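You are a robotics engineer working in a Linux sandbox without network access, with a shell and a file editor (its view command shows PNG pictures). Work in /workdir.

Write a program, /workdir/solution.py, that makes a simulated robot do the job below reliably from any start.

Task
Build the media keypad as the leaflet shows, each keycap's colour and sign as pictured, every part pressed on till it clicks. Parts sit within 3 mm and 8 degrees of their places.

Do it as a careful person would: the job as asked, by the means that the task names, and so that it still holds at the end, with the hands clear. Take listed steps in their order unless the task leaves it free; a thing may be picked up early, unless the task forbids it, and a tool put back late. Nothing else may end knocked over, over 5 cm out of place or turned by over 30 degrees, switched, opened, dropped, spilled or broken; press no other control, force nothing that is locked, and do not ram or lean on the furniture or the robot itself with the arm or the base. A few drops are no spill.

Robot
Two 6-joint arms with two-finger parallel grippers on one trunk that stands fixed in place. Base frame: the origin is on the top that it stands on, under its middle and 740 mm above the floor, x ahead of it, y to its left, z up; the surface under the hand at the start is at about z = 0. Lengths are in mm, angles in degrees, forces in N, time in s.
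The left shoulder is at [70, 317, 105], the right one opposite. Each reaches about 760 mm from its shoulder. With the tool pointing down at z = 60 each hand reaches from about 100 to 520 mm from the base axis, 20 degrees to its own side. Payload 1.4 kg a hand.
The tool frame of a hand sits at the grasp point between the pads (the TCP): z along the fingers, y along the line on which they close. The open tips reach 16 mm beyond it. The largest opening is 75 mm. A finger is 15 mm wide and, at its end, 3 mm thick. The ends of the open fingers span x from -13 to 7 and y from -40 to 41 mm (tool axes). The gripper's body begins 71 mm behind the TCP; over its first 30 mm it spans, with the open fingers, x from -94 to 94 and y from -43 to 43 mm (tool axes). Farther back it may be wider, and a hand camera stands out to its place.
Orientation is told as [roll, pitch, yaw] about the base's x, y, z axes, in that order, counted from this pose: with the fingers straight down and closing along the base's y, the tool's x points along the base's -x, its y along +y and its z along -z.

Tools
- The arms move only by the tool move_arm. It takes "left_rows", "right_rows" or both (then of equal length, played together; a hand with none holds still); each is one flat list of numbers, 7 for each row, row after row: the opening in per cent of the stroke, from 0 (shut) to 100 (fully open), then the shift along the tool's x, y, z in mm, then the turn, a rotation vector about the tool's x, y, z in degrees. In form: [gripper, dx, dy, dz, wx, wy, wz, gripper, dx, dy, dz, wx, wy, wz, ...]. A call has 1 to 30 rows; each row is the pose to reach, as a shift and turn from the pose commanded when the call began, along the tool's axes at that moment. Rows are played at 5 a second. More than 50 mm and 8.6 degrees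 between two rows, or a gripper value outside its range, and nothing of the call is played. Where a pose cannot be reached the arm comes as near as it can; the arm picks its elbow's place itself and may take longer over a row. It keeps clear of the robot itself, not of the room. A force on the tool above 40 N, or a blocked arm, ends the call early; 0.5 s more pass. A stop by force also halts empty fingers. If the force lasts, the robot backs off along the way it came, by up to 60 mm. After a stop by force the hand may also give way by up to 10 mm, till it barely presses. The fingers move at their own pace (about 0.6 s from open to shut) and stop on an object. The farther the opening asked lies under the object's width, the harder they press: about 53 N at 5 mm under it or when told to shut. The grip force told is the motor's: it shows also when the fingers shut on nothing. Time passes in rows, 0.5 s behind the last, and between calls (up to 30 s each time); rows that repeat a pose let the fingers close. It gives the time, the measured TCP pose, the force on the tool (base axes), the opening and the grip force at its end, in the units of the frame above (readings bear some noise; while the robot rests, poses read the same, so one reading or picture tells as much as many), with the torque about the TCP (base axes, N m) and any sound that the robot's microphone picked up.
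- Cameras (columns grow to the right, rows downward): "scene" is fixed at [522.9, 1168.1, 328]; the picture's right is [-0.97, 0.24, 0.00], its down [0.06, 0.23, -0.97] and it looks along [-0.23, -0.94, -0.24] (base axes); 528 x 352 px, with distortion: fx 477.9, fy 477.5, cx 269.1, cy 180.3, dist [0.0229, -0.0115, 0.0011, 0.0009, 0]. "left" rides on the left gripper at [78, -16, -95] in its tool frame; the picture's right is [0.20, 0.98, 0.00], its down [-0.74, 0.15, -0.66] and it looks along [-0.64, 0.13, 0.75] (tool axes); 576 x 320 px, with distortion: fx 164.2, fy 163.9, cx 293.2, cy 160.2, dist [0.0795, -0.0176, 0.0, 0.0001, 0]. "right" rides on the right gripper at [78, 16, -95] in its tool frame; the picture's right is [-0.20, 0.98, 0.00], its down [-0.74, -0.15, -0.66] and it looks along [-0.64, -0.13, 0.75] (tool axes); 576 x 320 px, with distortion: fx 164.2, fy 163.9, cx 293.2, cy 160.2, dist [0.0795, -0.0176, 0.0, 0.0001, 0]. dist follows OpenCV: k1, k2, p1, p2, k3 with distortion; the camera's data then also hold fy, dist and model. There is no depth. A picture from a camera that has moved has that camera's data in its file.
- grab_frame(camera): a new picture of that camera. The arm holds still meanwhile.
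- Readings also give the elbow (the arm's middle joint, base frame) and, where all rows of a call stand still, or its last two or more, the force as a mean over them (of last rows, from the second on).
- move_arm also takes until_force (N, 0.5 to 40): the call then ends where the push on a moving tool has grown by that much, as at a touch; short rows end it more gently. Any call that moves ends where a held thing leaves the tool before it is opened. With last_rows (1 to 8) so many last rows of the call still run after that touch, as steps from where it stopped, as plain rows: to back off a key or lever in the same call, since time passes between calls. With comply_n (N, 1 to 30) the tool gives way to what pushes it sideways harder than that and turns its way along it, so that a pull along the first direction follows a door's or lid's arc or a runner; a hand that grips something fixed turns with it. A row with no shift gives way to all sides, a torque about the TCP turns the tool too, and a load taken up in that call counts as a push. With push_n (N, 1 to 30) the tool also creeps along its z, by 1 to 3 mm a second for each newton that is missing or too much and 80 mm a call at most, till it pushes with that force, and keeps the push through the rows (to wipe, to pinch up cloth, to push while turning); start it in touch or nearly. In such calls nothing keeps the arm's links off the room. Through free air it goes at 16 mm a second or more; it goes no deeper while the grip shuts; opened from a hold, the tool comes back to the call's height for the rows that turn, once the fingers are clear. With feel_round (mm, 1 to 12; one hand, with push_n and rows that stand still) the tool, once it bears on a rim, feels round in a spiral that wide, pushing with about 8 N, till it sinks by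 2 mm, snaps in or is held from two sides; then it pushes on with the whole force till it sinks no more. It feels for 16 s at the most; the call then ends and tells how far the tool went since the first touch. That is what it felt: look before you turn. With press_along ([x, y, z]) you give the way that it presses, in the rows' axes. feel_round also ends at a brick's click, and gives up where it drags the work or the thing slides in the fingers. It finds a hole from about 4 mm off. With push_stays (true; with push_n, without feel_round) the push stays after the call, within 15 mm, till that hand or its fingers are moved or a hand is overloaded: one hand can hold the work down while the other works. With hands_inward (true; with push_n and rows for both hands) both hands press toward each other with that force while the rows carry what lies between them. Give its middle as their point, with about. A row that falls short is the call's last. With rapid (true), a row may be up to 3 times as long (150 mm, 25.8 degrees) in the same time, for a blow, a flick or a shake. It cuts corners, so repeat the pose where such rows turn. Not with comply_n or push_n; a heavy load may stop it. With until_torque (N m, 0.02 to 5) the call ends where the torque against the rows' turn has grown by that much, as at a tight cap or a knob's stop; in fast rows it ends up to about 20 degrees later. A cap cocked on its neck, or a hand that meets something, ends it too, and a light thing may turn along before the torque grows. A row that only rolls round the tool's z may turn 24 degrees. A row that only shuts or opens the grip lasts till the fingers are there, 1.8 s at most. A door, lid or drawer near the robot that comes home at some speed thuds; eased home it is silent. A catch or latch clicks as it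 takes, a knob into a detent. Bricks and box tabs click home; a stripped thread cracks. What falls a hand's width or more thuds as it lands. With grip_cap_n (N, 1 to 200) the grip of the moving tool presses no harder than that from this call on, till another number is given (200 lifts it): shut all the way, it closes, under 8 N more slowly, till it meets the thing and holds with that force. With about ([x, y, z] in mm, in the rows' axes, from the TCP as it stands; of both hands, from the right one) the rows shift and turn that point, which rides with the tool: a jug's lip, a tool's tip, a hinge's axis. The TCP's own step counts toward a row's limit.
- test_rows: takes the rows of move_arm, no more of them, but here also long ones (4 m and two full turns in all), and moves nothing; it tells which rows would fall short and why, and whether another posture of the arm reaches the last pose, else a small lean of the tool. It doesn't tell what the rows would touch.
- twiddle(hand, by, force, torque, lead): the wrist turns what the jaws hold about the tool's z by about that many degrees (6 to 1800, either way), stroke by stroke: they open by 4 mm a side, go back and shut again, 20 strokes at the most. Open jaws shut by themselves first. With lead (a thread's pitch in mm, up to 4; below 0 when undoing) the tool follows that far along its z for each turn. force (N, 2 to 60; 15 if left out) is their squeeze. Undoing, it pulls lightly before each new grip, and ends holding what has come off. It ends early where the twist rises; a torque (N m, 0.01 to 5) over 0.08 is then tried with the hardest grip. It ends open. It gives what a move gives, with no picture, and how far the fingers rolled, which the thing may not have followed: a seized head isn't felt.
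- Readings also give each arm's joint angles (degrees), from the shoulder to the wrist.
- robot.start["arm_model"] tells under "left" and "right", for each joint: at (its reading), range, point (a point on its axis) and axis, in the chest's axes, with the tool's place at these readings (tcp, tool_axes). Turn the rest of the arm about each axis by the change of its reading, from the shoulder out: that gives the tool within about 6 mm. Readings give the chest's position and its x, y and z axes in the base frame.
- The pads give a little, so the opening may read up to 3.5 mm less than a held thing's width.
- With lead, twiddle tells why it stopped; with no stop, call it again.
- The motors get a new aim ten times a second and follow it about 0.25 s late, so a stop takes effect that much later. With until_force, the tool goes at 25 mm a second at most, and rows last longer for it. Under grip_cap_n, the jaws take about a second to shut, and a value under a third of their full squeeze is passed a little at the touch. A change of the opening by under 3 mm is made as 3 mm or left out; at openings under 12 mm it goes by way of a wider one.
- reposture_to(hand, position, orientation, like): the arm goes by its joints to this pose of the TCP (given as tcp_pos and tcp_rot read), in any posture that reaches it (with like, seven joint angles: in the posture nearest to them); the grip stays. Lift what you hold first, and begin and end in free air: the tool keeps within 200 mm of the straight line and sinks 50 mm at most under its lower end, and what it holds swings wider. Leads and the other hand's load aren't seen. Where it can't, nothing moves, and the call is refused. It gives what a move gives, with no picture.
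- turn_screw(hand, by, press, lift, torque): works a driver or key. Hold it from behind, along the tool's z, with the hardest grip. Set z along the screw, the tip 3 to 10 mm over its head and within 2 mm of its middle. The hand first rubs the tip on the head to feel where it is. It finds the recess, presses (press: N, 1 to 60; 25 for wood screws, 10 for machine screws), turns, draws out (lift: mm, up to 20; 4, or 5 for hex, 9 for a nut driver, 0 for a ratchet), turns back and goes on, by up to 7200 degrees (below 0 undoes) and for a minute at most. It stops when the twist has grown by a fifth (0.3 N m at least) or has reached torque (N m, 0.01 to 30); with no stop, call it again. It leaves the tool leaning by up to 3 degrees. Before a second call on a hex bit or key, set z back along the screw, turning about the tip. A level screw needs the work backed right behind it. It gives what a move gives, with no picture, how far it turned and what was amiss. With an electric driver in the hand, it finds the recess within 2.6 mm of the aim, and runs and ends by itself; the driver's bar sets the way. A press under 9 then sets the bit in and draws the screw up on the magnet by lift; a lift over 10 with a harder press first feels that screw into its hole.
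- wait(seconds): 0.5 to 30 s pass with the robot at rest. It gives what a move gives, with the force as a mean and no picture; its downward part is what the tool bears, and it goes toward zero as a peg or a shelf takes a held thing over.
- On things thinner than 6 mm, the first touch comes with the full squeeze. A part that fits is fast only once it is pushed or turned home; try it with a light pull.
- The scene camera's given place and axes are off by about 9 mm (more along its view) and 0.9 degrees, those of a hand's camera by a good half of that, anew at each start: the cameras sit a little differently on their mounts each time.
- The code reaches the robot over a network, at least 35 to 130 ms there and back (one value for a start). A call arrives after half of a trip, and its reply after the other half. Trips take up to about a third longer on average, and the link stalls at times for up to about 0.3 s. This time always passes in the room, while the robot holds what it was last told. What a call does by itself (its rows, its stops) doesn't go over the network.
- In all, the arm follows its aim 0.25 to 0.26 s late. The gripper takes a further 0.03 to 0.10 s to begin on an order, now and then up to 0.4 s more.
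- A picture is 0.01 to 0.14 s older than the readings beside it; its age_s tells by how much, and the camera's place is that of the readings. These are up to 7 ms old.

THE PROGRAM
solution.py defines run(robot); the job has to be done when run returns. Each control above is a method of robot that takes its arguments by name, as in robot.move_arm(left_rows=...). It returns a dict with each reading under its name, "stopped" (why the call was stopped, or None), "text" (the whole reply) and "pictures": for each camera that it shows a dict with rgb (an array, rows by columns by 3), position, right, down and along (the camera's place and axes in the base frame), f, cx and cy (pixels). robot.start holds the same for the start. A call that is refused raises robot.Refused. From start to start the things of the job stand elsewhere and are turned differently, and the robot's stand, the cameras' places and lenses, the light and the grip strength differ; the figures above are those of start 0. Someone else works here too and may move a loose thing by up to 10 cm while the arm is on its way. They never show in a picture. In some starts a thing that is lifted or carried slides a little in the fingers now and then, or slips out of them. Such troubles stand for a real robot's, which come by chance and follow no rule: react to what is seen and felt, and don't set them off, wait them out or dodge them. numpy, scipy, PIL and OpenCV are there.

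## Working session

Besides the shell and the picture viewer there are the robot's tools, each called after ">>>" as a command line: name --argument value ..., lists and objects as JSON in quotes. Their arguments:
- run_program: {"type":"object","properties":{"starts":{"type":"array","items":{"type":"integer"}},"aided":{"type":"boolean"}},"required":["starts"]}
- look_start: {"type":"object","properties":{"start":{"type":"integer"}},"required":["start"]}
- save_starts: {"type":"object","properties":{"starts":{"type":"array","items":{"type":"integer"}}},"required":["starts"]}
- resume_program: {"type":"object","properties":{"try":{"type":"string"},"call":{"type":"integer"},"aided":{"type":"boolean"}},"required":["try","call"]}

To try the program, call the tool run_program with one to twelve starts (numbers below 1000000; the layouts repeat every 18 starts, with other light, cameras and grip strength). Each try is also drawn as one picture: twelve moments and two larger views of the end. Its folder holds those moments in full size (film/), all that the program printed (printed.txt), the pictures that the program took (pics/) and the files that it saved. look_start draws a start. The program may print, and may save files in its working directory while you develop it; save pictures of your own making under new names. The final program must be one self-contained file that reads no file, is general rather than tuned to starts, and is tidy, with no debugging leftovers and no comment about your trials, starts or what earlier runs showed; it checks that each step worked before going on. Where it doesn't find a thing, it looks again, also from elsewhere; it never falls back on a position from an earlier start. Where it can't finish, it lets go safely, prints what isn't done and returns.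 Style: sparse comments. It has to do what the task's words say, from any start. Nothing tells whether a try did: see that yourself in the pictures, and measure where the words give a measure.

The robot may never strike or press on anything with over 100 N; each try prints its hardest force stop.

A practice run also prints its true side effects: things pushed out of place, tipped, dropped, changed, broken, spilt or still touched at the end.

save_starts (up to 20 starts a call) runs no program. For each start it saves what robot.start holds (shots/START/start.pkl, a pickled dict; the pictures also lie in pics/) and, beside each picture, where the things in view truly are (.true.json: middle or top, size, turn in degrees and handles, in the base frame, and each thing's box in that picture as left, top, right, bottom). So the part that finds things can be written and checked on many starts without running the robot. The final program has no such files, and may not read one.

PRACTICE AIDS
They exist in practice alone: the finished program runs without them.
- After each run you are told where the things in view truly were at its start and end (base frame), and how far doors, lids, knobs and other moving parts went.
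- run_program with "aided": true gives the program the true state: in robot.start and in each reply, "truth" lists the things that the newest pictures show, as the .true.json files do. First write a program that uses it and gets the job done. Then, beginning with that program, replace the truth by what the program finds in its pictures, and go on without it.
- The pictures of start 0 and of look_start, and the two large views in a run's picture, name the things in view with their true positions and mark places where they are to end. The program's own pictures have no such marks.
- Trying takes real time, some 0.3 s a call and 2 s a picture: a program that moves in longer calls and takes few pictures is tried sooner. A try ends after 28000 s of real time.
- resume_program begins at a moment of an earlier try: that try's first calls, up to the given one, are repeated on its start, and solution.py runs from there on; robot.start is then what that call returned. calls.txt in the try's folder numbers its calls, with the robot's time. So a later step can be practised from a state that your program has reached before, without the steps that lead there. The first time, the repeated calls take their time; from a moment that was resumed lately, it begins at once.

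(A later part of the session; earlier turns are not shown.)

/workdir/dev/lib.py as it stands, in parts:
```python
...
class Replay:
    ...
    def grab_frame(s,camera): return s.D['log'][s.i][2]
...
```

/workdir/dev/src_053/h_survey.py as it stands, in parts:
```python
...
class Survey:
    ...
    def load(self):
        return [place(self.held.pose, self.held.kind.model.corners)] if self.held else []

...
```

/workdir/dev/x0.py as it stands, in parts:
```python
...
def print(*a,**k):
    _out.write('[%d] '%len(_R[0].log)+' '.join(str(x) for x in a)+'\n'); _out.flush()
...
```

View /workdir/dev/v.png

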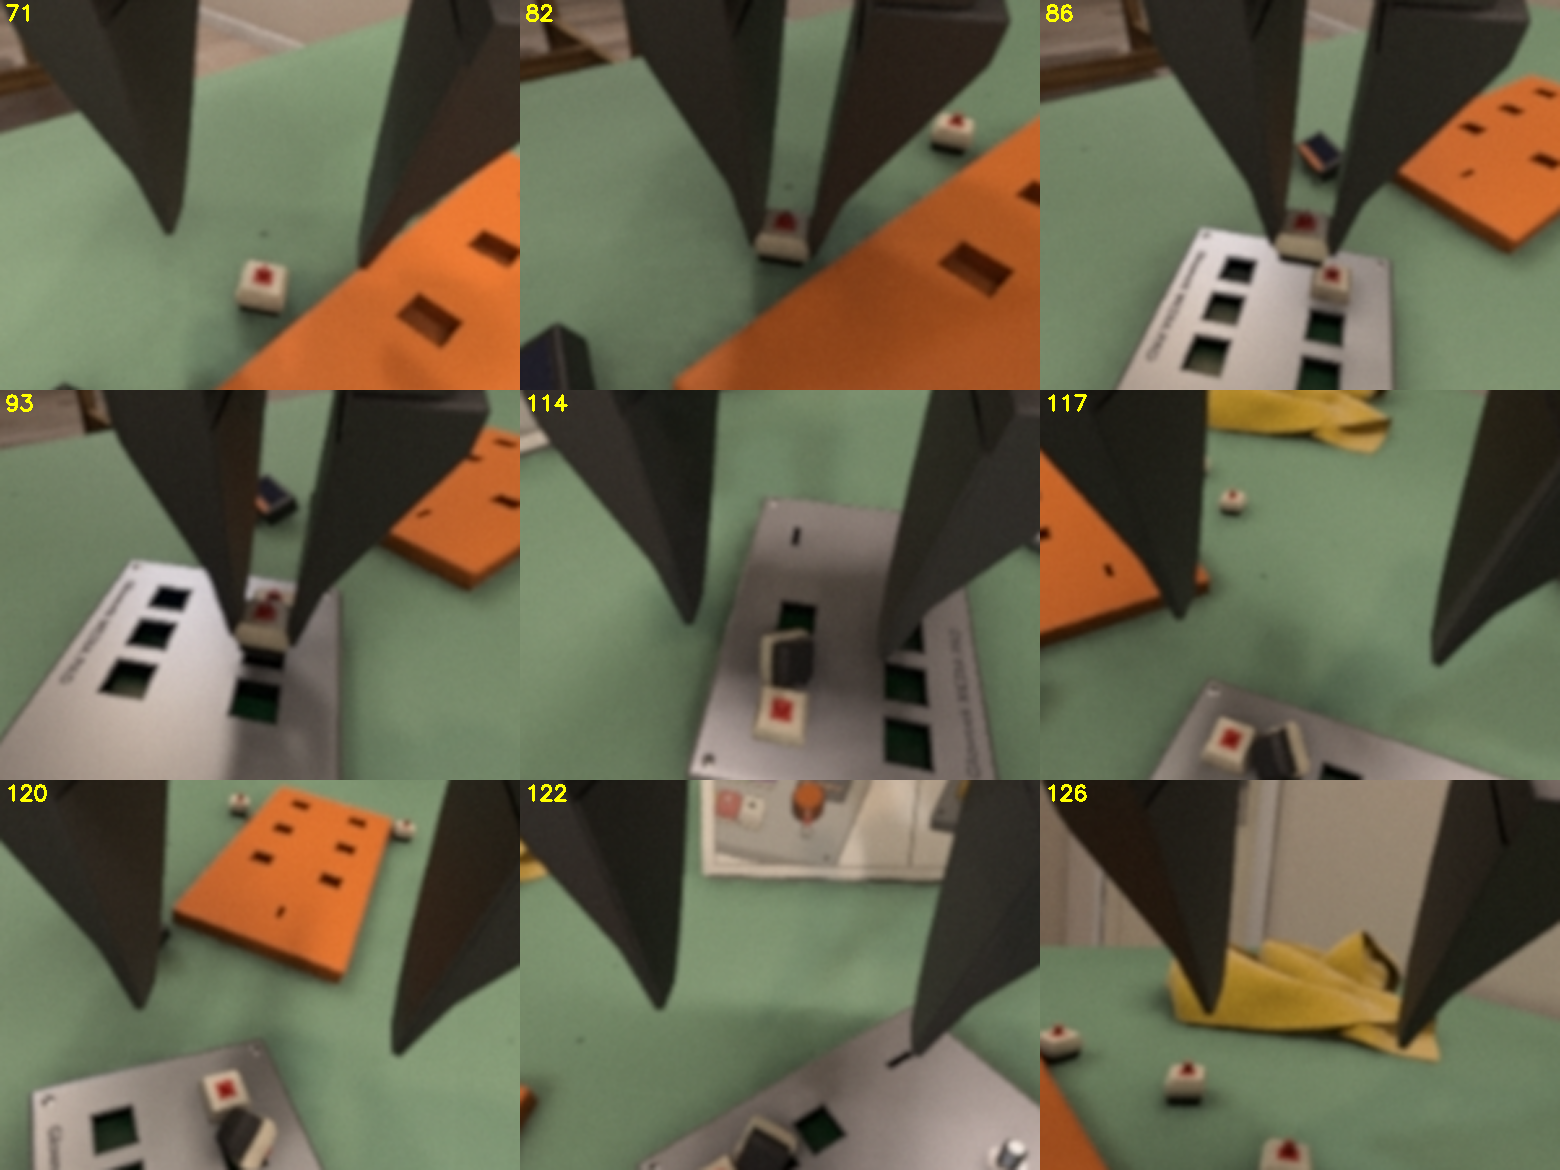

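```bash
cd /workdir && cat dev/rec.py dev/x0.py dev/f1.py dev/f8.py dev/mkr.py; sed -n 1,100p src/f_kinds.py; sed -n 135,224p src/f_kinds.py
```

```text
import pickle as _pk, time as _tm
np.set_printoptions(precision=2,suppress=True,linewidth=190)
class Rec:
    def __init__(s,robot):
        s._r=robot; s.start=robot.start; s.Refused=robot.Refused; s.log=[]; s.notes=[]
    def __getattr__(s,name):
        f=getattr(s._r,name)
        def call(**kw):
            o=f(**kw); s.log.append((name,kw,o)); return o
        return call
    def note(s,*a): s.notes.append((len(s.log),)+a)
    def save(s): _pk.dump(dict(start=s.start,log=s.log,notes=s.notes),open('log.pkl','wb'))
def read_pose(r): return frame(Rotation.from_euler('xyz',r['left_tcp_rot'],degrees=True).as_matrix()@np.diag([-1.,1,-1]),r['left_tcp_pos'])
_out=open('out.txt','w'); _t0=_tm.process_time(); _R=[None]
def print(*a,**k):
    _out.write('[%d] '%len(_R[0].log)+' '.join(str(x) for x in a)+'\n'); _out.flush()
def show(fit,k=3,i=0):
    p=fit.patches[i]; m,w,dr,_,_=p.compare(fit.pose)
    im=np.hstack([p.rgb,dr*(0.3+0.7*w[...,None]),128+2*m*w[...,None]]).clip(0,255).astype(np.uint8)
    return cv2.resize(im[::-1,::-1],None,fx=k,fy=k,interpolation=cv2.INTER_NEAREST)
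def keep(tag,fit): _R[0].note('fit',tag,show(fit,1))
def after(cls,name):
    def deco(f):
        old=getattr(cls,name)
        def new(s,*a,**k):
            r=old(s,*a,**k); f(s,r,*a,**k); return r
        setattr(cls,name,new)
    return deco
def A(v,n=1): return '['+' '.join('%.*f'%(n,x) for x in v)+']'
def tell(near,r=35):
    for n,k,o in _R[0].log[::-1]:
        if n=='grab_frame':
            return ' '.join('%s%s y%d t%d;'%(t['name'][:6],A(t['centre'],0),t['yaw'],t['tilt']) for t in o.get('truth',[]) if norm(np.array(t['centre'][:2])-near[:2])<r and t['name'] not in('keypad case','switch holder','keycap tray'))
_fit=Survey.fit
def fit(s,*a,**k): s.tracked=_fit(s,*a,**k); return s.tracked
Survey.fit=fit
@after(Gauge,'agreed')
def _(s,r,views): print('agreed',r[1],'of',len(views),[A([x.cost*100 for x in v],0) for v in views[-1:]])
@after(Survey,'begin')
def _(s,r): print('survey',{n:A([*p[:2,3],heading(p[:3,0])],0) for n,p in s.places.items()},[(p.kind.name[:3],A(p.centre[:2],0),round(float(p.merit),1)) for p in s.room.parts],'cpu %d'%(_tm.process_time()-_t0))
@after(Survey,'find')
def _(s,r,name): print('found',name,A([*s.places[name][:2,3],heading(s.places[name][:3,0])],0))
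_track=Survey.track
def track(s,name,view,*a):
    old=s.places[name]; r=_track(s,name,view,*a)
    print('   track',name,(A(offset(s.places[name],old)[[0,1,2,5]])+' c %.2f'%(s.tracked.cost/s.tracked.area)) if r else 'FAILED')
    return r
Survey.track=track
@after(Job,'examine')
def _(s,p,view,kind,near):
    print('  examine',p and '%s y%d t%d m%.2f fl%s lean%d moved %.1f'%(A(p.centre),heading(p.pose[:3,0]),angle(p.pose[:3,2],Z),p.merit,p.floor,p.leans,norm(p.centre-near)),tell(near,25))
@after(Job,'approach')
def _(s,r,site): g=r[1]; print('  stands in place') if g is None else print('  grasp c%.1f p%d sk%d o%.0f cov%d drop %s'%(g.cost,g.pitch,g.skew,g.opening,g.cover(),g.drop and round(g.drop,1)),'r%d'%norm((g.pose[:3,3]-s.room.arm.root)[:2]))
@after(Job,'feel')
def _(s,r,*a):
    if not s.survey.held or norm((s.hand.pose-s.survey.places['case'])[:2,3])>60: print('  feel',r and round(r,1),'F%.0f'%s.hand.force[2])
_mh=Job.measure_hold
def mh(s,view,*a):
    h=s.survey.held; old=h.pose; _mh(s,view,*a); d=offset(h.pose,old); print('   hold step',A(d[:3]),A(d[3:]),'at',A(h.pose[:3,3]),'w %.1f'%s.hand.width,'sure',h.sure)
Job.measure_hold=mh
@after(Held,'reread')
def _(s,r,v):
    if r: print('  SIGN TURNED',A(s.votes))
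_to=Job.touch_off
def to(s,*a):
    old=s.survey.held.pose; r=_to(s,*a); print('  touch off',r,A(offset(s.survey.held.pose,old)[:3])); return r
Job.touch_off=to
after(Job,'offer')(lambda s,r,*a: print('  offer %.1f'%r,'snap' if s.hand.snapped else ''))
after(Job,'tug')(lambda s,r,*a: print('  TUG',r))
after(Job,'press')(lambda s,r,*a: print('  press',r,'snap' if s.hand.snapped else ''))
@after(Planner,'put_down')
def _(s,r,site,held): print('  put down at',A(r[1][:2,3],0),'tilt hand %d part %d'%(angle(r[0][:3,2],-Z),angle((r[0]@held.pose)[:3,2],Z)))
_send=Hand.send
def send(s,*a,**k):
    r=_send(s,*a,**k); rp=s.reply
    if rp.get('stopped') or rp.get('heard'): print('   !!',rp.get('stopped'),rp.get('heard'),'F',A(s.force),'w',s.width)
    if k.get('push_n'): where(s,'push %s'%k['push_n'])
    return r
def where(s,tag):
    J=_R[0].job; site=SITES[min(len(J.survey.seated),len(SITES)-1)]
    if 'case' in J.survey.places:
        T=inverse(J.survey.places['case']@site.pose)@s.pose; h=J.survey.held
        if norm(T[:2,3])<15: print('    ',tag,('part '+A(place(T@h.pose,(0,0,-h.kind.foot))+Z*h.kind.foot)+' t%.0f'%angle((T@h.pose)[:3,2],Z)) if h else 'tip '+A(place(T,(1.85,0,16.8))-Z*site.kind.high[2]),'F%.0f'%s.force[2])
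Hand.send=send
after(Hand,'settle')(lambda s,r,*a: where(s,'settled' if r else 'unsettled'))
after(Hand,'sink')(lambda s,r,*a: where(s,'wiggled' if len(a)>1 else 'sink'))
after(Hand,'ease')(lambda s,r,*a: where(s,'eased'))
_mount=Job.mount
def mount(s,site): print('==',site.name,'t %.0f cpu %d'%(s.hand.reply.get('time',0),_tm.process_time()-_t0)); _mount(s,site)
Job.mount=mount
def run(robot):
    robot=_R[0]=Rec(robot)
    try:
        robot.job=Job(robot); work(robot.job)
    except BaseException:
        import traceback; print(traceback.format_exc()[-900:] if len(robot.log)<=LIMIT else 'LIMIT')
    robot.save()
_look=Survey.look
def look(s):
    h=s.hand; bal=h.balance; v=_look(s)
    _R[0].note('state',dict(gauge=(h.gauge.state.copy(),h.gauge.spread.copy(),dict(h.gauge.marks)),mount=h.mount,q=h.q,side=h.side,width=h.width,balance=bal,
        seated=[x.name for x in s.seated],places=dict(s.places),parts=[(p.kind.name,p.pose) for p in s.room.parts],held=s.held and (s.held.kind.name,s.held.pose)))
    return v
Survey.look=look
_send2=Hand.send
def send(s,*a,**k):
    if len(_R[0].log)>LIMIT: raise KeyboardInterrupt
    return _send2(s,*a,**k)
Hand.send=send; LIMIT=1300
_take=Job.take
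def take(s,part,grasp):
    h=s.hand; g0=h.grip; st=h.settle; rec=[]
    def settle(pose,*a,**k):
        n=len(_R[0].log); r=st(pose,*a,**k); rec[:]=[pose]; return r
    def grip(o):
        if o==0: print('  grip err',A((inverse(rec[0])@h.pose)[:3,3]),'dz %.1f'%(h.pose[2,3]-rec[0][2,3]))
        g0(o)
    h.settle,h.grip=settle,grip
    try: _take(s,part,grasp)
    finally: del h.settle,h.grip
Job.take=take
_rec=Job.recover
def rec(s):
    import sys,traceback
    if not isinstance(sys.exc_info()[1],Mishap): print('FAULT',traceback.format_exc()[-900:])
    _rec(s)
Job.recover=rec
@after(Planner,'stroke')
def _(s,r,part): print('  STROKE',r[0] is not None and (A(r[0][:3,3]),A(r[1][:3,3]),'lean %d'%angle(r[0][:3,2],-Z)))
def work(job): job.work()
_rng=np.random.default_rng(); _done=set()
_caps=[CAPS[5],CAPS[int(_rng.integers(5))]]
SITES[:]=SITES[:2]+[Site(k.name,k,at,6.6,(1.0,1.9,5.5,3.7,11.5,13.5),0.8) for k,at in zip(_caps,HOLES)]+SITES[12:]
_ins=Job.insert; _rows=Hand.rows; _arm=[False]
def ins(s,site):
    if site.name not in _done and s.survey.held.sure and s.planner.insertion(site,s.survey.held.pose) is not None: _done.add(site.name); _arm[0]=True
    return _ins(s,site)
Job.insert=ins
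def rows(h,poses):
    r=_rows(h,poses); n=len(r)//7
    if _arm[0] and n>=5:
        _arm[0]=False; k=int(_rng.integers(0,n-1)); print('DROP in row',k,'of',n)
        r+=r[-7:]*5
        for i in range(k,k+2): r[7*i]=(h.width+14)/0.75
    return r
Hand.rows=rows
def work(job): job.work()
"""solution.py for resumed tries: RUN:CALL:N goes on with today's code for N sites; RUN:CALL:rB replays up to call B with the full grip"""
import sys,pickle,zlib,base64,subprocess,view as V
jobs={}
for spec in sys.argv[1:]:
    run,call,n=spec.split(':'); call=int(call); D=V.load(run)
    t=[o['time'] for nm,k,o in D['log'][:call] if 'time' in o][-1]
    if n[0]=='r': jobs[spec]=dict(t=t,calls=[kw for nm,kw,o in D['log'][call:int(n[1:])] if nm=='move_arm'])
    else:
        st=[x[2] for x in D['notes'] if x[1]=='state' and x[0]==call][0]
        start=dict(D['start']); start['pictures']={k:v for k,v in start['pictures'].items() if k!='right'}
        jobs[spec]=dict(t=t,st=st,start=start,n=int(n))
open('/workdir/dev/f7.py','w').write('import base64,zlib\nJOBS=_pk.loads(zlib.decompress(base64.b64decode(%r)))\n'%base64.b64encode(zlib.compress(pickle.dumps(jobs))).decode()+'''
def run(robot):
    import builtins
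    r=robot.wait(seconds=0.5) if 'time' not in robot.start else robot.start
    spec,job=min(JOBS.items(),key=lambda kv:abs(kv[1]['t']-r['time'])); builtins.print(spec,r['time'])
    if 'calls' in job:
        for kw in job['calls']:
            kw['grip_cap_n']=200; r=robot.move_arm(**kw); builtins.print(r['time'],r['stopped'],r.get('heard'),r['left_tcp_pos'],r['left_width'],r['left_grip_force'])
            if r['stopped']: break
        return
    robot=_R[0]=Rec(robot); robot.start=job['start']
    try:
        J=robot.job=Job(robot); S=J.survey; h=S.hand; st=job['st']
        h.gauge.state,h.gauge.spread,h.gauge.marks=st['gauge']; h.mount=st['mount']; h.q,h.side,h.width=st['q'],st['side'],st['width']; h.balance=st['balance']
        S.seated=[s for s in SITES if s.name in st['seated']]; S.probes['case']=case_probes(min(len(S.seated),6))
        for n,p in st['places'].items(): S.set(n,p)
        K={k.name:k for k in KINDS}; S.room.parts=[Part(K[n],p) for n,p in st['parts']]
        if st['held']: S.held=Held(K[st['held'][0]],st['held'][1]); h.opening=0
        h.note(robot.wait(seconds=0.5),h.q); S.green[44:90,70:110]=1
        for site in SITES[len(S.seated):][:job['n']]: J.mount(site)
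        J.withdraw()
    except BaseException:
        import traceback; print(traceback.format_exc()[-900:])
    robot.save()
''')
subprocess.run(['/workdir/dev/mk.sh','f7'])
class Kind:
    """A sort of part. Its rests are (roll, pitch, how far off it still falls into that rest), the upright one first."""

    def __init__(self, name, model, looks, rests, core, tips, fold=1, foot=0.0, home=0, never=None, enough=0.3):
        self.name, self.model, self.fold, self.foot, self.never, self.enough = name, model, fold, foot, never, enough
        self.upper = Model([piece for piece in model.pieces if piece.high[2] > 0])
        self.low, self.high = model.corners.min(0), model.corners.max(0)
        self.middle, self.radius = (self.low + self.high) / 2, norm(self.high - self.low) / 2
        self.rests, self.home = [spin(roll, pitch, 0) for roll, pitch, _ in rests], spin(home, 0, 0)[2, :3]
        self.basins = [((spin(roll, pitch, 0) @ spin(0, 0, a))[2, :3], span)
                       for roll, pitch, span in rests for a in range(0, 360, 360 // fold) if span]
        self.core, self.tips, self.marks = core, tips, model.pieces[2:] if name.endswith("keycap") else []
        # The hand's shadow lies unevenly on a held keycap, so its faces take their colours from the picture.
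        shaded = self.marks and Piece(model.pieces[0].points.reshape(-1, 4, 3), "side", top="top")
        self.gripped = Model([shaded, *self.marks]) if shaded else self.upper
        self.signs = [[mark.moved(spin(0, 0, a)) for mark in self.marks] for a in range(0, 360, 90)]
        self.metal = "tray" if looks.keys() & {"grey", "white", "black"} else "dull"
        disc, ring = circle(9, 8, n=6), circle(9, 2 * self.radius + 10)
        self.probes = [(look, weight * sign, points) for look, weight in looks.items()
                       for sign, points in ((1, disc), (-1, ring))]

    def bottom(self, pose):
        return place(pose, self.model.corners)[:, 2].min()

    def centre(self, pose):
        return place(pose, self.middle)

    def sighted(self, pose, eye, spot, floor, sunk=False):
        """The pose shifted to lie on a floor, on the line of sight to a spot."""
        height = floor + self.centre(pose)[2] - (pose[2, 3] if sunk else self.bottom(pose))
        return shift(*eye + (spot - eye) * (height - eye[2]) / (spot[2] - eye[2]) - self.centre(pose)) @ pose

    def settled(self, pose):
        """The pose it falls into when let go on the table, and a doubt that is under 1 where that is sure."""
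        doubt, up = min(((angle(pose[2, :3], up) / span, up) for up, span in self.basins), key=lambda basin: basin[0])
        pose = nudge(pose, np.r_[0, 0, 0, swing(pose[:3, :3] @ up, Z)])
        return shift(0, 0, -self.bottom(pose)) @ pose, doubt

    def match(self, view, pose, signs, leeway=1.5):
        """How well each sign fits the part's top, from 0 to 1, and the top's contrast; None if it is hidden."""
        y, x = np.nonzero(view.outline([Piece([oblong(self.high[2], 0.58 * self.core[0])], "mask")], pose) * view.valid)
        eye = inverse(pose) @ view.pose
        if len(x) < 12 or eye[2, 3] < 0.25 * norm(eye[:3, 3]):
            return None
        taps = np.array([(*tap, 0) for tap in itertools.product(np.arange(-1.2, 1.3, 0.4), repeat=2)])
        weights = np.exp(-np.square(taps).sum(1))
        rays = (view.lens.rays[y, x, None] + taps / view.lens.f) @ eye[:3, :3].T
        spots = (eye[:3, 3] + rays * (self.high[2] - eye[2, 3]) / rays[..., 2:])[..., :2]
        slopes = np.linalg.qr(np.c_[np.ones(len(x)), spots.mean(1)])[0]
        plain = np.eye(len(x)) - slopes @ slopes.T
        bright = view.rgb[y, x].mean(1)
        seen = plain @ bright
        slips = np.array(list(itertools.product(np.arange(-leeway, leeway + 0.1, 0.3), repeat=2)))
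        cells, matches = np.clip(np.int32((spots + slips[:, None, None]) * 10 + 120), 0, 239), []
        for sign in signs:
            canvas = np.zeros((240, 240), np.int8)
            for mark in sign:
                shade = -1 if mark.paints[0] == "ink" else 1
                cv2.fillConvexPoly(canvas, np.int32(mark.points[:, :2] * 10 + 120), shade)
            drawn = canvas[cells[..., 1], cells[..., 0]] @ weights @ plain
            matches.append(max((drawn @ seen / (np.linalg.norm(drawn, axis=1) * norm(seen) + 1e-6)).max(), 0))
        return np.array(matches), seen.std() / bright.mean()

    def read(self, view, pose):
        """The evidence for a keycap's sign in each quarter turn, and how plainly any sign shows."""
        matches, contrast = self.match(view, pose, self.signs) or (np.zeros(4), None)
        plainness = 0.5 if contrast is None else ramp(matches.max(), 0.55, 0.75) * ramp(contrast, 0.03, 0.08)
        return np.log(1.01 / (1.01 - matches ** 2)), float(plainness)

    def legible(self, view, pose):
        """How well a keycap's sign shows just where a pose puts it; zero if it hardly does."""
        seen = self.match(view, pose, self.signs, 0.3)
        return seen[0].max() if seen and seen[0].max() > 0.6 else 0

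    def righted(self, view, pose):
        """The pose of a keycap or the knob with that face up which shows: the top, or the one with the socket."""
        flip = shift(*self.middle) @ spin(180, 0, 0) @ shift(*-self.middle)
        upright = pose if pose[2, 2] > 0 else pose @ flip
        seen = self.match(view, upright, [self.model.pieces[1:2]] + self.signs)
        if seen is None:
            return pose
        matches, contrast = seen
        return upright @ flip if matches[0] > max(0.55, *matches[1:]) and contrast > 0.08 else upright


SWITCH = Kind("switch", switch_model(), {"red": 1, "grey": 1, "other": 1}, [(0, 0, 32), (79, 0, 14), (113, 0, 14)],
              core=(15.6, 15.6, 2.8), tips=0.2, fold=4, foot=6.2)
CAPS = [Kind(colour + " keycap", cap_model(colour), {colour: 1},
             [(0, 0, 48), (108, 0, 12), (-108, 0, 12), (0, 108, 12), (0, -108, 12), (180, 0, 30)],
             core=(18, 18, 4.4), tips=2.0, never="red" if colour == "white" else None, enough=0.25)
        for colour in SIGNS]
DISPLAY = Kind("display", display_model(), {"black": 1, "other": 0.5},
               [(0, 0, 0), (25, 0, 43), (90, 0, 20), (-90, 0, 20), (-59, 0, 0), (180, 0, 25),
                (0, 90, 12), (0, -90, 12)],
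               core=(34, 20, 9.8), tips=5.0, foot=6.6, home=15, enough=0.25)
KNOB = Kind("knob", knob_model(), {"copper": 1}, [(0, 0, 45), (90, 0, 18), (180, 0, 30)],
            core=(22, 22, 13.3), tips=4.0, fold=24, enough=0.62)
KINDS = [SWITCH, *CAPS, DISPLAY, KNOB]



    def refine(self):
        return self


class Sighting(Part):
    """A part as one view shows it: the best of all the ways it could lie at a spot."""

    def __init__(self, kind, view, spot, floors, tumbled):
        self.kind, self.view, self.eye, self.leans, self.merit = kind, view, view.pose[:3, 3], False, 0
        self.spot, self.refined = spot, False
        self.rests, self.votes = kind.rests if tumbled or kind.foot else kind.rests[:1], np.zeros(4)
        self.ground = ["table", "case"] + ["orange"] * (kind is not KNOB)
        self.ground += [kind.metal] * any(height not in (0, HOLDER_HEIGHT) for height, _ in floors)
        self.around = spot + np.array(circle(-7, 2 * kind.radius + 10) + circle(9, 2 * kind.radius + 10))
        self.patches = {floor: Patch(view, self.model(floor), self.around, 1, self.ground) for floor in floors}
        trials = self.tried(self.rests[:1], 15)
        if self.merit < max(0.5, kind.enough):
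            self.tried(self.rests[1:], 30, trials)

    def tried(self, rests, step, trials=()):
        """Slides the part over the picture in each way of lying, and takes the best."""
        kind, view, spot, trials = self.kind, self.view, self.spot, list(trials)
        reach = int(view.lens.f * 0.6 * kind.radius / norm(spot - self.eye)) + 1
        for (floor, patch), rest in itertools.product(self.patches.items(), rests):
            span = 360 // kind.fold if abs(rest[2, 2]) > 0.999 else 360
            for yaw in range(0, span, step) if rest[2, 2] > 0.999 or not floor[1] else ():
                pose = kind.sighted(spin(0, 0, yaw) @ rest, self.eye, spot, *floor)
                score, slid = patch.slide(pose, reach)
                pose = kind.sighted(pose, self.eye, view.beneath(view.pixels(spot) + slid, spot[2]), *floor)
                trials.append((score, pose, floor))
        trials.sort(key=lambda trial: -trial[0])
        if trials:
            self.take(*trials[0][1:])
        return trials

    def model(self, floor):
        return self.kind.upper if floor[1] else self.kind.model

    def take(self, pose, floor):
        kind = self.kind
        self.lay(pose)
        self.floor, self.merit = floor, self.patches[floor].merit(pose)
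        if kind.never:
            top = place(pose, circle(kind.high[2], 4))
            self.merit -= float(self.view.sample(self.view.looks[kind.never], top[None]).mean())

    def fit(self, pose, floor, tilt, plan):
        guess = self.kind.sighted(pose, self.eye, self.kind.centre(pose), *floor)
        fit = Fit(self.model(floor), [self.view], guess, (8, 8, 0.2 + tilt / 20, tilt, tilt, 30), plan,
                  around=self.around, ground=self.ground)
        fit.floor, fit.up = floor, guess[2, :3]
        fit.cost += 0.1 * fit.area * (fit.pose[2, 2] < 0.8) - 0.5 * fit.patches[0].slide(fit.pose, 0)[0]
        return fit

    def refine(self):
        """Fits the likeliest different poses closely, at rest and leaning."""
        if self.refined:
            return self
        self.refined = True
        trials, chosen = self.tried(self.rests, 15), []
        for upright in (True, False):
            group = []
            for _, pose, floor in trials:
                if len(group) < 6 and (pose[2, 2] > 0.8) == upright and all(
                        floor != other or norm(offset(pose, near)[3:]) > 25 for near, other in group):
                    group.append((pose, floor))
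            chosen += group
        fits = sorted((self.fit(*trial, 1, ((1, 8),)) for trial in chosen), key=lambda fit: fit.cost)
        resting = fits[0]
        for _ in range(2):
            fits = [self.fit(fit.pose, fit.floor, 15, ((1, 6),)) for fit in fits[:4]]
        leaning = min(fits, key=lambda fit: fit.cost)
        poised = self.kind is DISPLAY and resting.up[2] > 0.999 and not resting.floor[1]
        self.leans = poised or (leaning.cost < resting.cost - 0.12 * resting.area - 8
                                and angle(leaning.pose[2, :3], resting.pose[2, :3]) > 7)
        fit = leaning if self.leans else resting
        self.take(fit.pose, fit.floor)
        if not self.leans:
            level = nudge(fit.pose, np.r_[0, 0, 0, swing(fit.pose[:3, :3] @ fit.up, Z)])
            self.lay(shift(*self.centre - self.kind.centre(level)) @ level)
        if not self.kind.foot and len(self.rests) > 1 and abs(self.pose[2, 2]) > 0.8:
            self.lay(self.kind.righted(self.view, self.pose))
        if self.kind.marks:
            votes, plainness = self.kind.read(self.view, self.pose)
            self.votes, self.merit = np.roll(votes, -votes.argmax()), self.merit * plainness
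            self.lay(self.pose @ spin(0, 0, 90 * votes.argmax()))
        return self
```

```bash
cd /workdir && sed -n 178,237p src/h_survey.py; grep -n "def switch_model" -A14 src/b_models.py; python - <<'E'
import json
for n in (93,114):
    d=json.load(open(f'/workdir/runs/054_start335/pics/{n:03d}_left.json')); print(d)
E
sed -n 68,94p runs/054_start335/calls.txt | tr '\n' ';'
```

```text
        self.see_leaflet(14)
        for view in self.views[-4:]:
            self.notice(self.hand.locate(view), KINDS)

    def cleared(self, view):
        """The view without the case; after a drop, only without what belongs on it."""
        view, case, count = copy.copy(view), self.places["case"], len(self.seated)
        view.discount_cloth()
        body = [Piece([oblong(-CASE_HEIGHT, 128, 88), oblong(0, 128, 88)], "mask")]
        if not self.dropped:
            view.hide(sum((site.pieces for site in self.seated), body), case, 1)
            return view
        valid, colour = view.valid, SITES[count].kind.name.split()[0]
        view.hide(sum((site.pieces for site in self.seated if site.at != SITES[count].at), []), case, 1)
        if colour in ("blue", "green", "purple", "yellow"):
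            own = cv2.morphologyEx(np.uint8(view.looks[colour] > 0.5), cv2.MORPH_CLOSE, np.ones((11, 11), np.uint8))
            view.valid = np.where(own, valid, view.valid)
        holes = [Piece([oblong(0, 16, at=at)], "hole") for at in HOLES[count:]]
        holes.append(Piece([oblong(0, 14, 6, SLOT)], "hole"))
        tray = [Piece([oblong(0, 230, 130), oblong(9, 230, 130)], "mask")]
        darkest = 0.5 if SITES[count].kind is DISPLAY else 0.33
        plate = view.discount_metal(view.outline(body, case), view.outline(holes, case), darkest)
        view.discount_metal(view.outline(tray, self.places["tray"]), 0, darkest)
        view.looks["case"] = plate
        return view

    def plausible(self, view, spot, kind):
        eye = view.pose[:3, 3]
        return (norm(spot - eye) < 300 and norm((spot - self.room.arm.root)[:2]) > (130 if kind is DISPLAY else 95)
                and view.shows(spot + (circle(0, 1.6 * kind.radius) + circle(0, 5))) > (0.6 if self.dropped else 0.8)
                and gap(self.room.tall.values(), np.linspace(eye, spot, 12)[3:]) > 0
                and all(part.kind is not kind or norm((spot - part.centre)[:2]) > 16 for part in self.mistaken))

    def convincing(self, part):
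        """The knob has to match less well where neither a loose keycap nor the holder could pass for it."""
        alone = len(self.seated) == len(SITES) - 1 and self.room.low["holder"][0].gap([part.centre]) > 15
        return part.merit > part.kind.enough - 0.17 * alone

    def notice(self, view, kinds, centre=None, radius=170):
        """Renews the list of loose parts from a view."""
        centre = view.beneath(view.lens.centre - (0, 40), 9) if centre is None else centre
        view, eye, found = self.cleared(view), view.pose[:3, 3], []
        for kind in kinds:
            hits = itertools.takewhile(lambda hit: hit[0] > 0.25, search([view], kind.probes, centre, radius, 2.5, [0]))
            spots = (pose[:3, 3] + 9 * Z for _, pose in hits)
            for spot in itertools.islice((spot for spot in spots if self.plausible(view, spot, kind)), 10):
                floors = self.room.floors(kind, eye, spot)
                found.append(Sighting(kind, self.room.unhidden(view, spot), spot, floors, self.dropped))
        found = sorted(filter(self.convincing, found), key=lambda part: -part.merit)
        old = [part for part in self.room.parts if not (
            part.kind in kinds and np.abs(part.centre - centre)[:2].max() < radius - 8
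            and norm(part.centre - eye) < 210 and self.plausible(view, part.centre, part.kind))]
        self.room.parts = []
        for part in found + old:
            if all(norm((part.centre - other.centre)[:2]) > (part.kind.radius + other.kind.radius) / 2
                   for other in self.room.parts):
                self.room.parts.append(part)
        return [part for part in found if part in self.room.parts]


72:def switch_model():
73-    return Model([Piece([oblong(-6.2, 10.5), oblong(-4.4, 13.5), oblong(0, 13.5)], "black"),
74-                  Piece([oblong(0, 15.6), oblong(2.8, 15.6), oblong(6.4, 12.5)], "cream"),
75-                  Piece([oblong(6.4, 6.4), oblong(6.67, 6.4)], "stem"),
76-                  Piece([oblong(6.67, 4.1, 1.24), oblong(10, 4.1, 1.24)], "stem"),
77-                  Piece([oblong(6.67, 1.24, 4.1), oblong(10, 1.24, 4.1)], "stem")])
78-
79-
80-def cap_model(colour):
81-    direction, sign = SIGNS[colour]
82-    width, length, at, bar = {"plain": (7.7, 6.0, 0, None), "skip": (7.05, 4.4, -0.37, (1.65, 3.0)),
83-                              "eject": (7.5, 4.7, 1.87, (1.84, -2.34))}[sign]
84-    rings = [[(at + length / 2, 0, 0), (at - length / 2, width / 2, 0), (at - length / 2, -width / 2, 0)]]
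85-    rings += [oblong(0, bar[0], width, (bar[1], 0))] if bar else []
86-    ink = "ink" if colour in ("white", "yellow") else "chalk"
{'position': [419.9, 236.5, 125.3], 'right': [-0.9741, -0.1889, -0.125], 'down': [-0.2144, 0.5912, 0.7776], 'along': [-0.073, 0.7842, -0.6162], 'f': 164.2, 'cx': 293.2, 'cy': 160.2, 'fy': 163.9, 'dist': [0.0795, -0.0176, 0.0, 0.0001, 0], 'model': 'radial', 'age_s': 0.137}
{'position': [383.9, 412.1, 144.3], 'right': [0.9773, 0.2055, 0.0527], 'down': [0.1125, -0.7122, 0.6929], 'along': [0.18, -0.6711, -0.7191], 'f': 164.2, 'cx': 293.2, 'cy': 160.2, 'fy': 163.9, 'dist': [0.0795, -0.0176, 0.0, 0.0001, 0], 'model': 'radial', 'age_s': 0.109}
68 127.3 s move_arm;69 127.3 s grab_frame;70 128.9 s move_arm;71 129.7 s move_arm;72 131.4 s move_arm;73 132.6 s move_arm;74 133.6 s move_arm;75 133.7 s grab_frame;76 134.8 s move_arm;77 136.8 s move_arm;78 138.0 s move_arm;79 139.2 s move_arm;80 140.9 s move_arm;81 142.5 s move_arm;82 143.3 s move_arm;83 144.1 s move_arm;84 144.9 s move_arm;85 145.7 s move_arm;86 146.5 s move_arm;87 147.3 s move_arm;88 149.2 s move_arm;89 150.2 s move_arm;90 156.8 s move_arm;91 158.4 s move_arm;92 159.3 s move_arm;93 159.4 s grab_frame;94 161.0 s move_arm;
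```

```bash
cd /workdir && cat > solution.py <<'E'
def run(robot):
    s=robot.start
    print({k:s.get(k) for k in ('time','left_tcp_pos','left_tcp_rot','left_force','left_mean force','left_width','left_grip_force','heard','stopped')})
    r=robot.grab_frame(camera='left')
    for t in r['truth']:
        if t['name']=='key switch' and t['centre'][0]<430: print(t['centre'],t['yaw'],t['tilt'])
E
```

```text
(no output)
```

>>> resume_program --try "054_start335" --call 77 --aided true

```text
start 335: the program ran to its end; ended at 137 s after 1 calls; force stops 0; side effects: kp case is still touched; kp switch4 is still touched; picture: runs/055_start335/film.png
truly, at the start (base frame, mm): keypad case middle [386.0, 308.0, 14.0], turned -94.0 degrees; key switch middle [639.0, 525.0, 8.0], turned 156.0 degrees; key switch middle [620.0, 458.0, 8.0], turned -77.0 degrees; key switch middle [577.0, 414.0, 8.0], turned 1.0 degrees; key switch middle [517.0, 585.0, 8.0], turned 158.0 degrees; key switch middle [447.0, 515.0, 8.0], turned 81.0 degrees; key switch middle [467.0, 403.0, 8.0], turned -44.0 degrees; blue keycap middle [184.0, 231.0, 9.0], turned -131.0 degrees; green keycap middle [252.0, 235.0, 9.0], turned -131.0 degrees; purple keycap middle [153.0, 194.0, 9.0], turned -131.0 degrees; yellow keycap middle [189.0, 163.0, 9.0], turned -131.0 degrees; red keycap middle [216.0, 267.0, 9.0], turned -131.0 degrees; white keycap middle [220.0, 199.0, 9.0], turned -131.0 degrees; display module middle [402.0, 456.0, 6.0], turned -60.0 degrees; copper knob middle [138.0, 141.0, 12.0], turned -131.0 degrees; switch holder middle [530.0, 502.0, 6.0], turned -135.0 degrees
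truly, at the end (base frame, mm): keypad case middle [386.0, 308.0, 14.0], turned -94.0 degrees; key switch middle [639.0, 525.0, 8.0], turned 156.0 degrees; key switch middle [620.0, 458.0, 8.0], turned -77.0 degrees; key switch middle [577.0, 414.0, 8.0], turned 1.0 degrees; key switch middle [517.0, 585.0, 8.0], turned 158.0 degrees; key switch middle [407.0, 329.0, 21.0], turned 85.0 degrees; key switch middle [408.0, 348.0, 19.0], turned -4.0 degrees; blue keycap middle [184.0, 231.0, 9.0], turned -131.0 degrees; green keycap middle [252.0, 235.0, 9.0], turned -131.0 degrees; purple keycap middle [153.0, 194.0, 9.0], turned -131.0 degrees; yellow keycap middle [189.0, 163.0, 9.0], turned -131.0 degrees; red keycap middle [216.0, 267.0, 9.0], turned -131.0 degrees; white keycap middle [220.0, 199.0, 9.0], turned -131.0 degrees; display module middle [402.0, 456.0, 6.0], turned -60.0 degrees; copper knob middle [138.0, 141.0, 12.0], turned -131.0 degrees; switch holder middle [530.0, 502.0, 6.0], turned -135.0 degrees
{'time': 136.8, 'left_tcp_pos': [411.4, 333.2, 36.9], 'left_tcp_rot': [-3.5, -11.6, 90.2], 'left_force': [-2.2, 0.0, 3.5], 'left_mean force': [-2.1, -0.58, 3.96], 'left_width': 14.6, 'left_grip_force': 25.7, 'heard': None, 'stopped': None}
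[407.0, 329.0, 21.0] 85.0 2
[408.0, 348.0, 19.0] -4.0 0
```

>>> resume_program --try "054_start335" --call 80 --aided true

```text
start 335: the program ran to its end; ended at 141 s after 1 calls; force stops 0; side effects: none; picture: runs/056_start335/film.png
truly, at the start (base frame, mm): keypad case middle [386.0, 308.0, 14.0], turned -94.0 degrees; key switch middle [639.0, 525.0, 8.0], turned 156.0 degrees; key switch middle [620.0, 458.0, 8.0], turned -77.0 degrees; key switch middle [577.0, 414.0, 8.0], turned 1.0 degrees; key switch middle [517.0, 585.0, 8.0], turned 158.0 degrees; key switch middle [447.0, 515.0, 8.0], turned 81.0 degrees; key switch middle [467.0, 403.0, 8.0], turned -44.0 degrees; blue keycap middle [184.0, 231.0, 9.0], turned -131.0 degrees; green keycap middle [252.0, 235.0, 9.0], turned -131.0 degrees; purple keycap middle [153.0, 194.0, 9.0], turned -131.0 degrees; yellow keycap middle [189.0, 163.0, 9.0], turned -131.0 degrees; red keycap middle [216.0, 267.0, 9.0], turned -131.0 degrees; white keycap middle [220.0, 199.0, 9.0], turned -131.0 degrees; display module middle [402.0, 456.0, 6.0], turned -60.0 degrees; copper knob middle [138.0, 141.0, 12.0], turned -131.0 degrees; switch holder middle [530.0, 502.0, 6.0], turned -135.0 degrees
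truly, at the end (base frame, mm): keypad case middle [386.0, 308.0, 14.0], turned -94.0 degrees; key switch middle [639.0, 525.0, 8.0], turned 156.0 degrees; key switch middle [620.0, 458.0, 8.0], turned -77.0 degrees; key switch middle [577.0, 414.0, 8.0], turned 1.0 degrees; key switch middle [517.0, 585.0, 8.0], turned 158.0 degrees; key switch middle [407.0, 329.0, 20.0], turned 85.0 degrees; key switch middle [408.0, 348.0, 19.0], turned -4.0 degrees; blue keycap middle [184.0, 231.0, 9.0], turned -131.0 degrees; green keycap middle [252.0, 235.0, 9.0], turned -131.0 degrees; purple keycap middle [153.0, 194.0, 9.0], turned -131.0 degrees; yellow keycap middle [189.0, 163.0, 9.0], turned -131.0 degrees; red keycap middle [216.0, 267.0, 9.0], turned -131.0 degrees; white keycap middle [220.0, 199.0, 9.0], turned -131.0 degrees; display module middle [402.0, 456.0, 6.0], turned -60.0 degrees; copper knob middle [138.0, 141.0, 12.0], turned -131.0 degrees; switch holder middle [530.0, 502.0, 6.0], turned -135.0 degrees
{'time': 140.9, 'left_tcp_pos': [407.3, 331.5, 46.9], 'left_tcp_rot': [-1.8, -11.3, 89.7], 'left_force': [-0.1, 0.4, -1.4], 'left_mean force': [0.05, -0.15, -1.15], 'left_width': 26.6, 'left_grip_force': 0.1, 'heard': None, 'stopped': None}
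[407.0, 329.0, 20.0] 85.0 0
[408.0, 348.0, 19.0] -4.0 0
```

>>> resume_program --try "054_start335" --call 81 --aided true

```text
start 335: the program ran to its end; ended at 143 s after 1 calls; force stops 0; side effects: kp switch4 is still touched; picture: runs/057_start335/film.png
truly, at the start (base frame, mm): keypad case middle [386.0, 308.0, 14.0], turned -94.0 degrees; key switch middle [639.0, 525.0, 8.0], turned 156.0 degrees; key switch middle [620.0, 458.0, 8.0], turned -77.0 degrees; key switch middle [577.0, 414.0, 8.0], turned 1.0 degrees; key switch middle [517.0, 585.0, 8.0], turned 158.0 degrees; key switch middle [447.0, 515.0, 8.0], turned 81.0 degrees; key switch middle [467.0, 403.0, 8.0], turned -44.0 degrees; blue keycap middle [184.0, 231.0, 9.0], turned -131.0 degrees; green keycap middle [252.0, 235.0, 9.0], turned -131.0 degrees; purple keycap middle [153.0, 194.0, 9.0], turned -131.0 degrees; yellow keycap middle [189.0, 163.0, 9.0], turned -131.0 degrees; red keycap middle [216.0, 267.0, 9.0], turned -131.0 degrees; white keycap middle [220.0, 199.0, 9.0], turned -131.0 degrees; display module middle [402.0, 456.0, 6.0], turned -60.0 degrees; copper knob middle [138.0, 141.0, 12.0], turned -131.0 degrees; switch holder middle [530.0, 502.0, 6.0], turned -135.0 degrees
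truly, at the end (base frame, mm): keypad case middle [386.0, 308.0, 14.0], turned -93.0 degrees; key switch middle [639.0, 525.0, 8.0], turned 156.0 degrees; key switch middle [620.0, 458.0, 8.0], turned -77.0 degrees; key switch middle [577.0, 414.0, 8.0], turned 1.0 degrees; key switch middle [517.0, 585.0, 8.0], turned 158.0 degrees; key switch middle [406.0, 330.0, 20.0], turned 87.0 degrees; key switch middle [407.0, 349.0, 19.0], turned -3.0 degrees; blue keycap middle [184.0, 231.0, 9.0], turned -131.0 degrees; green keycap middle [252.0, 235.0, 9.0], turned -131.0 degrees; purple keycap middle [153.0, 194.0, 9.0], turned -131.0 degrees; yellow keycap middle [189.0, 163.0, 9.0], turned -131.0 degrees; red keycap middle [216.0, 267.0, 9.0], turned -131.0 degrees; white keycap middle [220.0, 199.0, 9.0], turned -131.0 degrees; display module middle [402.0, 456.0, 6.0], turned -60.0 degrees; copper knob middle [138.0, 141.0, 12.0], turned -131.0 degrees; switch holder middle [530.0, 502.0, 6.0], turned -135.0 degrees
{'time': 142.5, 'left_tcp_pos': [409.8, 330.9, 46.8], 'left_tcp_rot': [-2.3, -11.2, 89.9], 'left_force': [-0.1, 0.4, -0.5], 'left_mean force': [-0.05, -0.08, -0.34], 'left_width': 2.8, 'left_grip_force': 43.9, 'heard': None, 'stopped': None}
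[406.0, 330.0, 20.0] 87.0 2
[407.0, 349.0, 19.0] -3.0 0
```

>>> resume_program --try "054_start335" --call 83 --aided true

```text
start 335: the program ran to its end; ended at 144 s after 1 calls; force stops 0; side effects: kp switch4 is still touched; picture: runs/058_start335/film.png
truly, at the start (base frame, mm): keypad case middle [386.0, 308.0, 14.0], turned -94.0 degrees; key switch middle [639.0, 525.0, 8.0], turned 156.0 degrees; key switch middle [620.0, 458.0, 8.0], turned -77.0 degrees; key switch middle [577.0, 414.0, 8.0], turned 1.0 degrees; key switch middle [517.0, 585.0, 8.0], turned 158.0 degrees; key switch middle [447.0, 515.0, 8.0], turned 81.0 degrees; key switch middle [467.0, 403.0, 8.0], turned -44.0 degrees; blue keycap middle [184.0, 231.0, 9.0], turned -131.0 degrees; green keycap middle [252.0, 235.0, 9.0], turned -131.0 degrees; purple keycap middle [153.0, 194.0, 9.0], turned -131.0 degrees; yellow keycap middle [189.0, 163.0, 9.0], turned -131.0 degrees; red keycap middle [216.0, 267.0, 9.0], turned -131.0 degrees; white keycap middle [220.0, 199.0, 9.0], turned -131.0 degrees; display module middle [402.0, 456.0, 6.0], turned -60.0 degrees; copper knob middle [138.0, 141.0, 12.0], turned -131.0 degrees; switch holder middle [530.0, 502.0, 6.0], turned -135.0 degrees
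truly, at the end (base frame, mm): keypad case middle [386.0, 308.0, 14.0], turned -93.0 degrees; key switch middle [639.0, 525.0, 8.0], turned 156.0 degrees; key switch middle [620.0, 458.0, 8.0], turned -77.0 degrees; key switch middle [577.0, 414.0, 8.0], turned 1.0 degrees; key switch middle [517.0, 585.0, 8.0], turned 158.0 degrees; key switch middle [407.0, 329.0, 25.0], turned 86.0 degrees; key switch middle [407.0, 349.0, 19.0], turned -3.0 degrees; blue keycap middle [184.0, 231.0, 9.0], turned -131.0 degrees; green keycap middle [252.0, 235.0, 9.0], turned -131.0 degrees; purple keycap middle [153.0, 194.0, 9.0], turned -131.0 degrees; yellow keycap middle [189.0, 163.0, 9.0], turned -131.0 degrees; red keycap middle [216.0, 267.0, 9.0], turned -131.0 degrees; white keycap middle [220.0, 199.0, 9.0], turned -131.0 degrees; display module middle [402.0, 456.0, 6.0], turned -60.0 degrees; copper knob middle [138.0, 141.0, 12.0], turned -131.0 degrees; switch holder middle [530.0, 502.0, 6.0], turned -135.0 degrees
{'time': 144.1, 'left_tcp_pos': [412.0, 329.5, 51.6], 'left_tcp_rot': [-3.4, -10.9, 89.8], 'left_force': [0.1, 0.5, -1.2], 'left_mean force': None, 'left_width': 2.8, 'left_grip_force': 27.5, 'heard': None, 'stopped': None}
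[407.0, 329.0, 25.0] 86.0 1
[407.0, 349.0, 19.0] -3.0 0
```

>>> resume_program --try "054_start335" --call 78 --aided true

```text
start 335: the program ran to its end; ended at 138 s after 1 calls; force stops 0; side effects: kp case is still touched; kp switch4 is still touched; picture: runs/059_start335/film.png
truly, at the start (base frame, mm): keypad case middle [386.0, 308.0, 14.0], turned -94.0 degrees; key switch middle [639.0, 525.0, 8.0], turned 156.0 degrees; key switch middle [620.0, 458.0, 8.0], turned -77.0 degrees; key switch middle [577.0, 414.0, 8.0], turned 1.0 degrees; key switch middle [517.0, 585.0, 8.0], turned 158.0 degrees; key switch middle [447.0, 515.0, 8.0], turned 81.0 degrees; key switch middle [467.0, 403.0, 8.0], turned -44.0 degrees; blue keycap middle [184.0, 231.0, 9.0], turned -131.0 degrees; green keycap middle [252.0, 235.0, 9.0], turned -131.0 degrees; purple keycap middle [153.0, 194.0, 9.0], turned -131.0 degrees; yellow keycap middle [189.0, 163.0, 9.0], turned -131.0 degrees; red keycap middle [216.0, 267.0, 9.0], turned -131.0 degrees; white keycap middle [220.0, 199.0, 9.0], turned -131.0 degrees; display module middle [402.0, 456.0, 6.0], turned -60.0 degrees; copper knob middle [138.0, 141.0, 12.0], turned -131.0 degrees; switch holder middle [530.0, 502.0, 6.0], turned -135.0 degrees
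truly, at the end (base frame, mm): keypad case middle [386.0, 308.0, 14.0], turned -94.0 degrees; key switch middle [639.0, 525.0, 8.0], turned 156.0 degrees; key switch middle [620.0, 458.0, 8.0], turned -77.0 degrees; key switch middle [577.0, 414.0, 8.0], turned 1.0 degrees; key switch middle [517.0, 585.0, 8.0], turned 158.0 degrees; key switch middle [407.0, 329.0, 22.0], turned 85.0 degrees; key switch middle [408.0, 348.0, 19.0], turned -4.0 degrees; blue keycap middle [184.0, 231.0, 9.0], turned -131.0 degrees; green keycap middle [252.0, 235.0, 9.0], turned -131.0 degrees; purple keycap middle [153.0, 194.0, 9.0], turned -131.0 degrees; yellow keycap middle [189.0, 163.0, 9.0], turned -131.0 degrees; red keycap middle [216.0, 267.0, 9.0], turned -131.0 degrees; white keycap middle [220.0, 199.0, 9.0], turned -131.0 degrees; display module middle [402.0, 456.0, 6.0], turned -60.0 degrees; copper knob middle [138.0, 141.0, 12.0], turned -131.0 degrees; switch holder middle [530.0, 502.0, 6.0], turned -135.0 degrees
{'time': 138.0, 'left_tcp_pos': [411.2, 333.2, 37.3], 'left_tcp_rot': [-3.4, -11.6, 90.2], 'left_force': [-2.2, -0.1, 0.2], 'left_mean force': [-1.97, -0.65, 0.34], 'left_width': 14.6, 'left_grip_force': 25.7, 'heard': None, 'stopped': None}
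[407.0, 329.0, 22.0] 85.0 2
[408.0, 348.0, 19.0] -4.0 0
```

>>> resume_program --try "054_start335" --call 79 --aided true

```text
start 335: the program ran to its end; ended at 139 s after 1 calls; force stops 0; side effects: kp case is still touched; picture: runs/060_start335/film.png
truly, at the start (base frame, mm): keypad case middle [386.0, 308.0, 14.0], turned -94.0 degrees; key switch middle [639.0, 525.0, 8.0], turned 156.0 degrees; key switch middle [620.0, 458.0, 8.0], turned -77.0 degrees; key switch middle [577.0, 414.0, 8.0], turned 1.0 degrees; key switch middle [517.0, 585.0, 8.0], turned 158.0 degrees; key switch middle [447.0, 515.0, 8.0], turned 81.0 degrees; key switch middle [467.0, 403.0, 8.0], turned -44.0 degrees; blue keycap middle [184.0, 231.0, 9.0], turned -131.0 degrees; green keycap middle [252.0, 235.0, 9.0], turned -131.0 degrees; purple keycap middle [153.0, 194.0, 9.0], turned -131.0 degrees; yellow keycap middle [189.0, 163.0, 9.0], turned -131.0 degrees; red keycap middle [216.0, 267.0, 9.0], turned -131.0 degrees; white keycap middle [220.0, 199.0, 9.0], turned -131.0 degrees; display module middle [402.0, 456.0, 6.0], turned -60.0 degrees; copper knob middle [138.0, 141.0, 12.0], turned -131.0 degrees; switch holder middle [530.0, 502.0, 6.0], turned -135.0 degrees
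truly, at the end (base frame, mm): keypad case middle [386.0, 308.0, 14.0], turned -94.0 degrees; key switch middle [639.0, 525.0, 8.0], turned 156.0 degrees; key switch middle [620.0, 458.0, 8.0], turned -77.0 degrees; key switch middle [577.0, 414.0, 8.0], turned 1.0 degrees; key switch middle [517.0, 585.0, 8.0], turned 158.0 degrees; key switch middle [407.0, 329.0, 20.0], turned 85.0 degrees; key switch middle [408.0, 348.0, 19.0], turned -4.0 degrees; blue keycap middle [184.0, 231.0, 9.0], turned -131.0 degrees; green keycap middle [252.0, 235.0, 9.0], turned -131.0 degrees; purple keycap middle [153.0, 194.0, 9.0], turned -131.0 degrees; yellow keycap middle [189.0, 163.0, 9.0], turned -131.0 degrees; red keycap middle [216.0, 267.0, 9.0], turned -131.0 degrees; white keycap middle [220.0, 199.0, 9.0], turned -131.0 degrees; display module middle [402.0, 456.0, 6.0], turned -60.0 degrees; copper knob middle [138.0, 141.0, 12.0], turned -131.0 degrees; switch holder middle [530.0, 502.0, 6.0], turned -135.0 degrees
{'time': 139.2, 'left_tcp_pos': [410.6, 332.3, 37.8], 'left_tcp_rot': [-3.1, -11.5, 90.1], 'left_force': [-1.0, 0.2, 0.1], 'left_mean force': [-0.58, -0.28, 0.22], 'left_width': 26.6, 'left_grip_force': 0.1, 'heard': None, 'stopped': None}
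[407.0, 329.0, 20.0] 85.0 0
[408.0, 348.0, 19.0] -4.0 0
```

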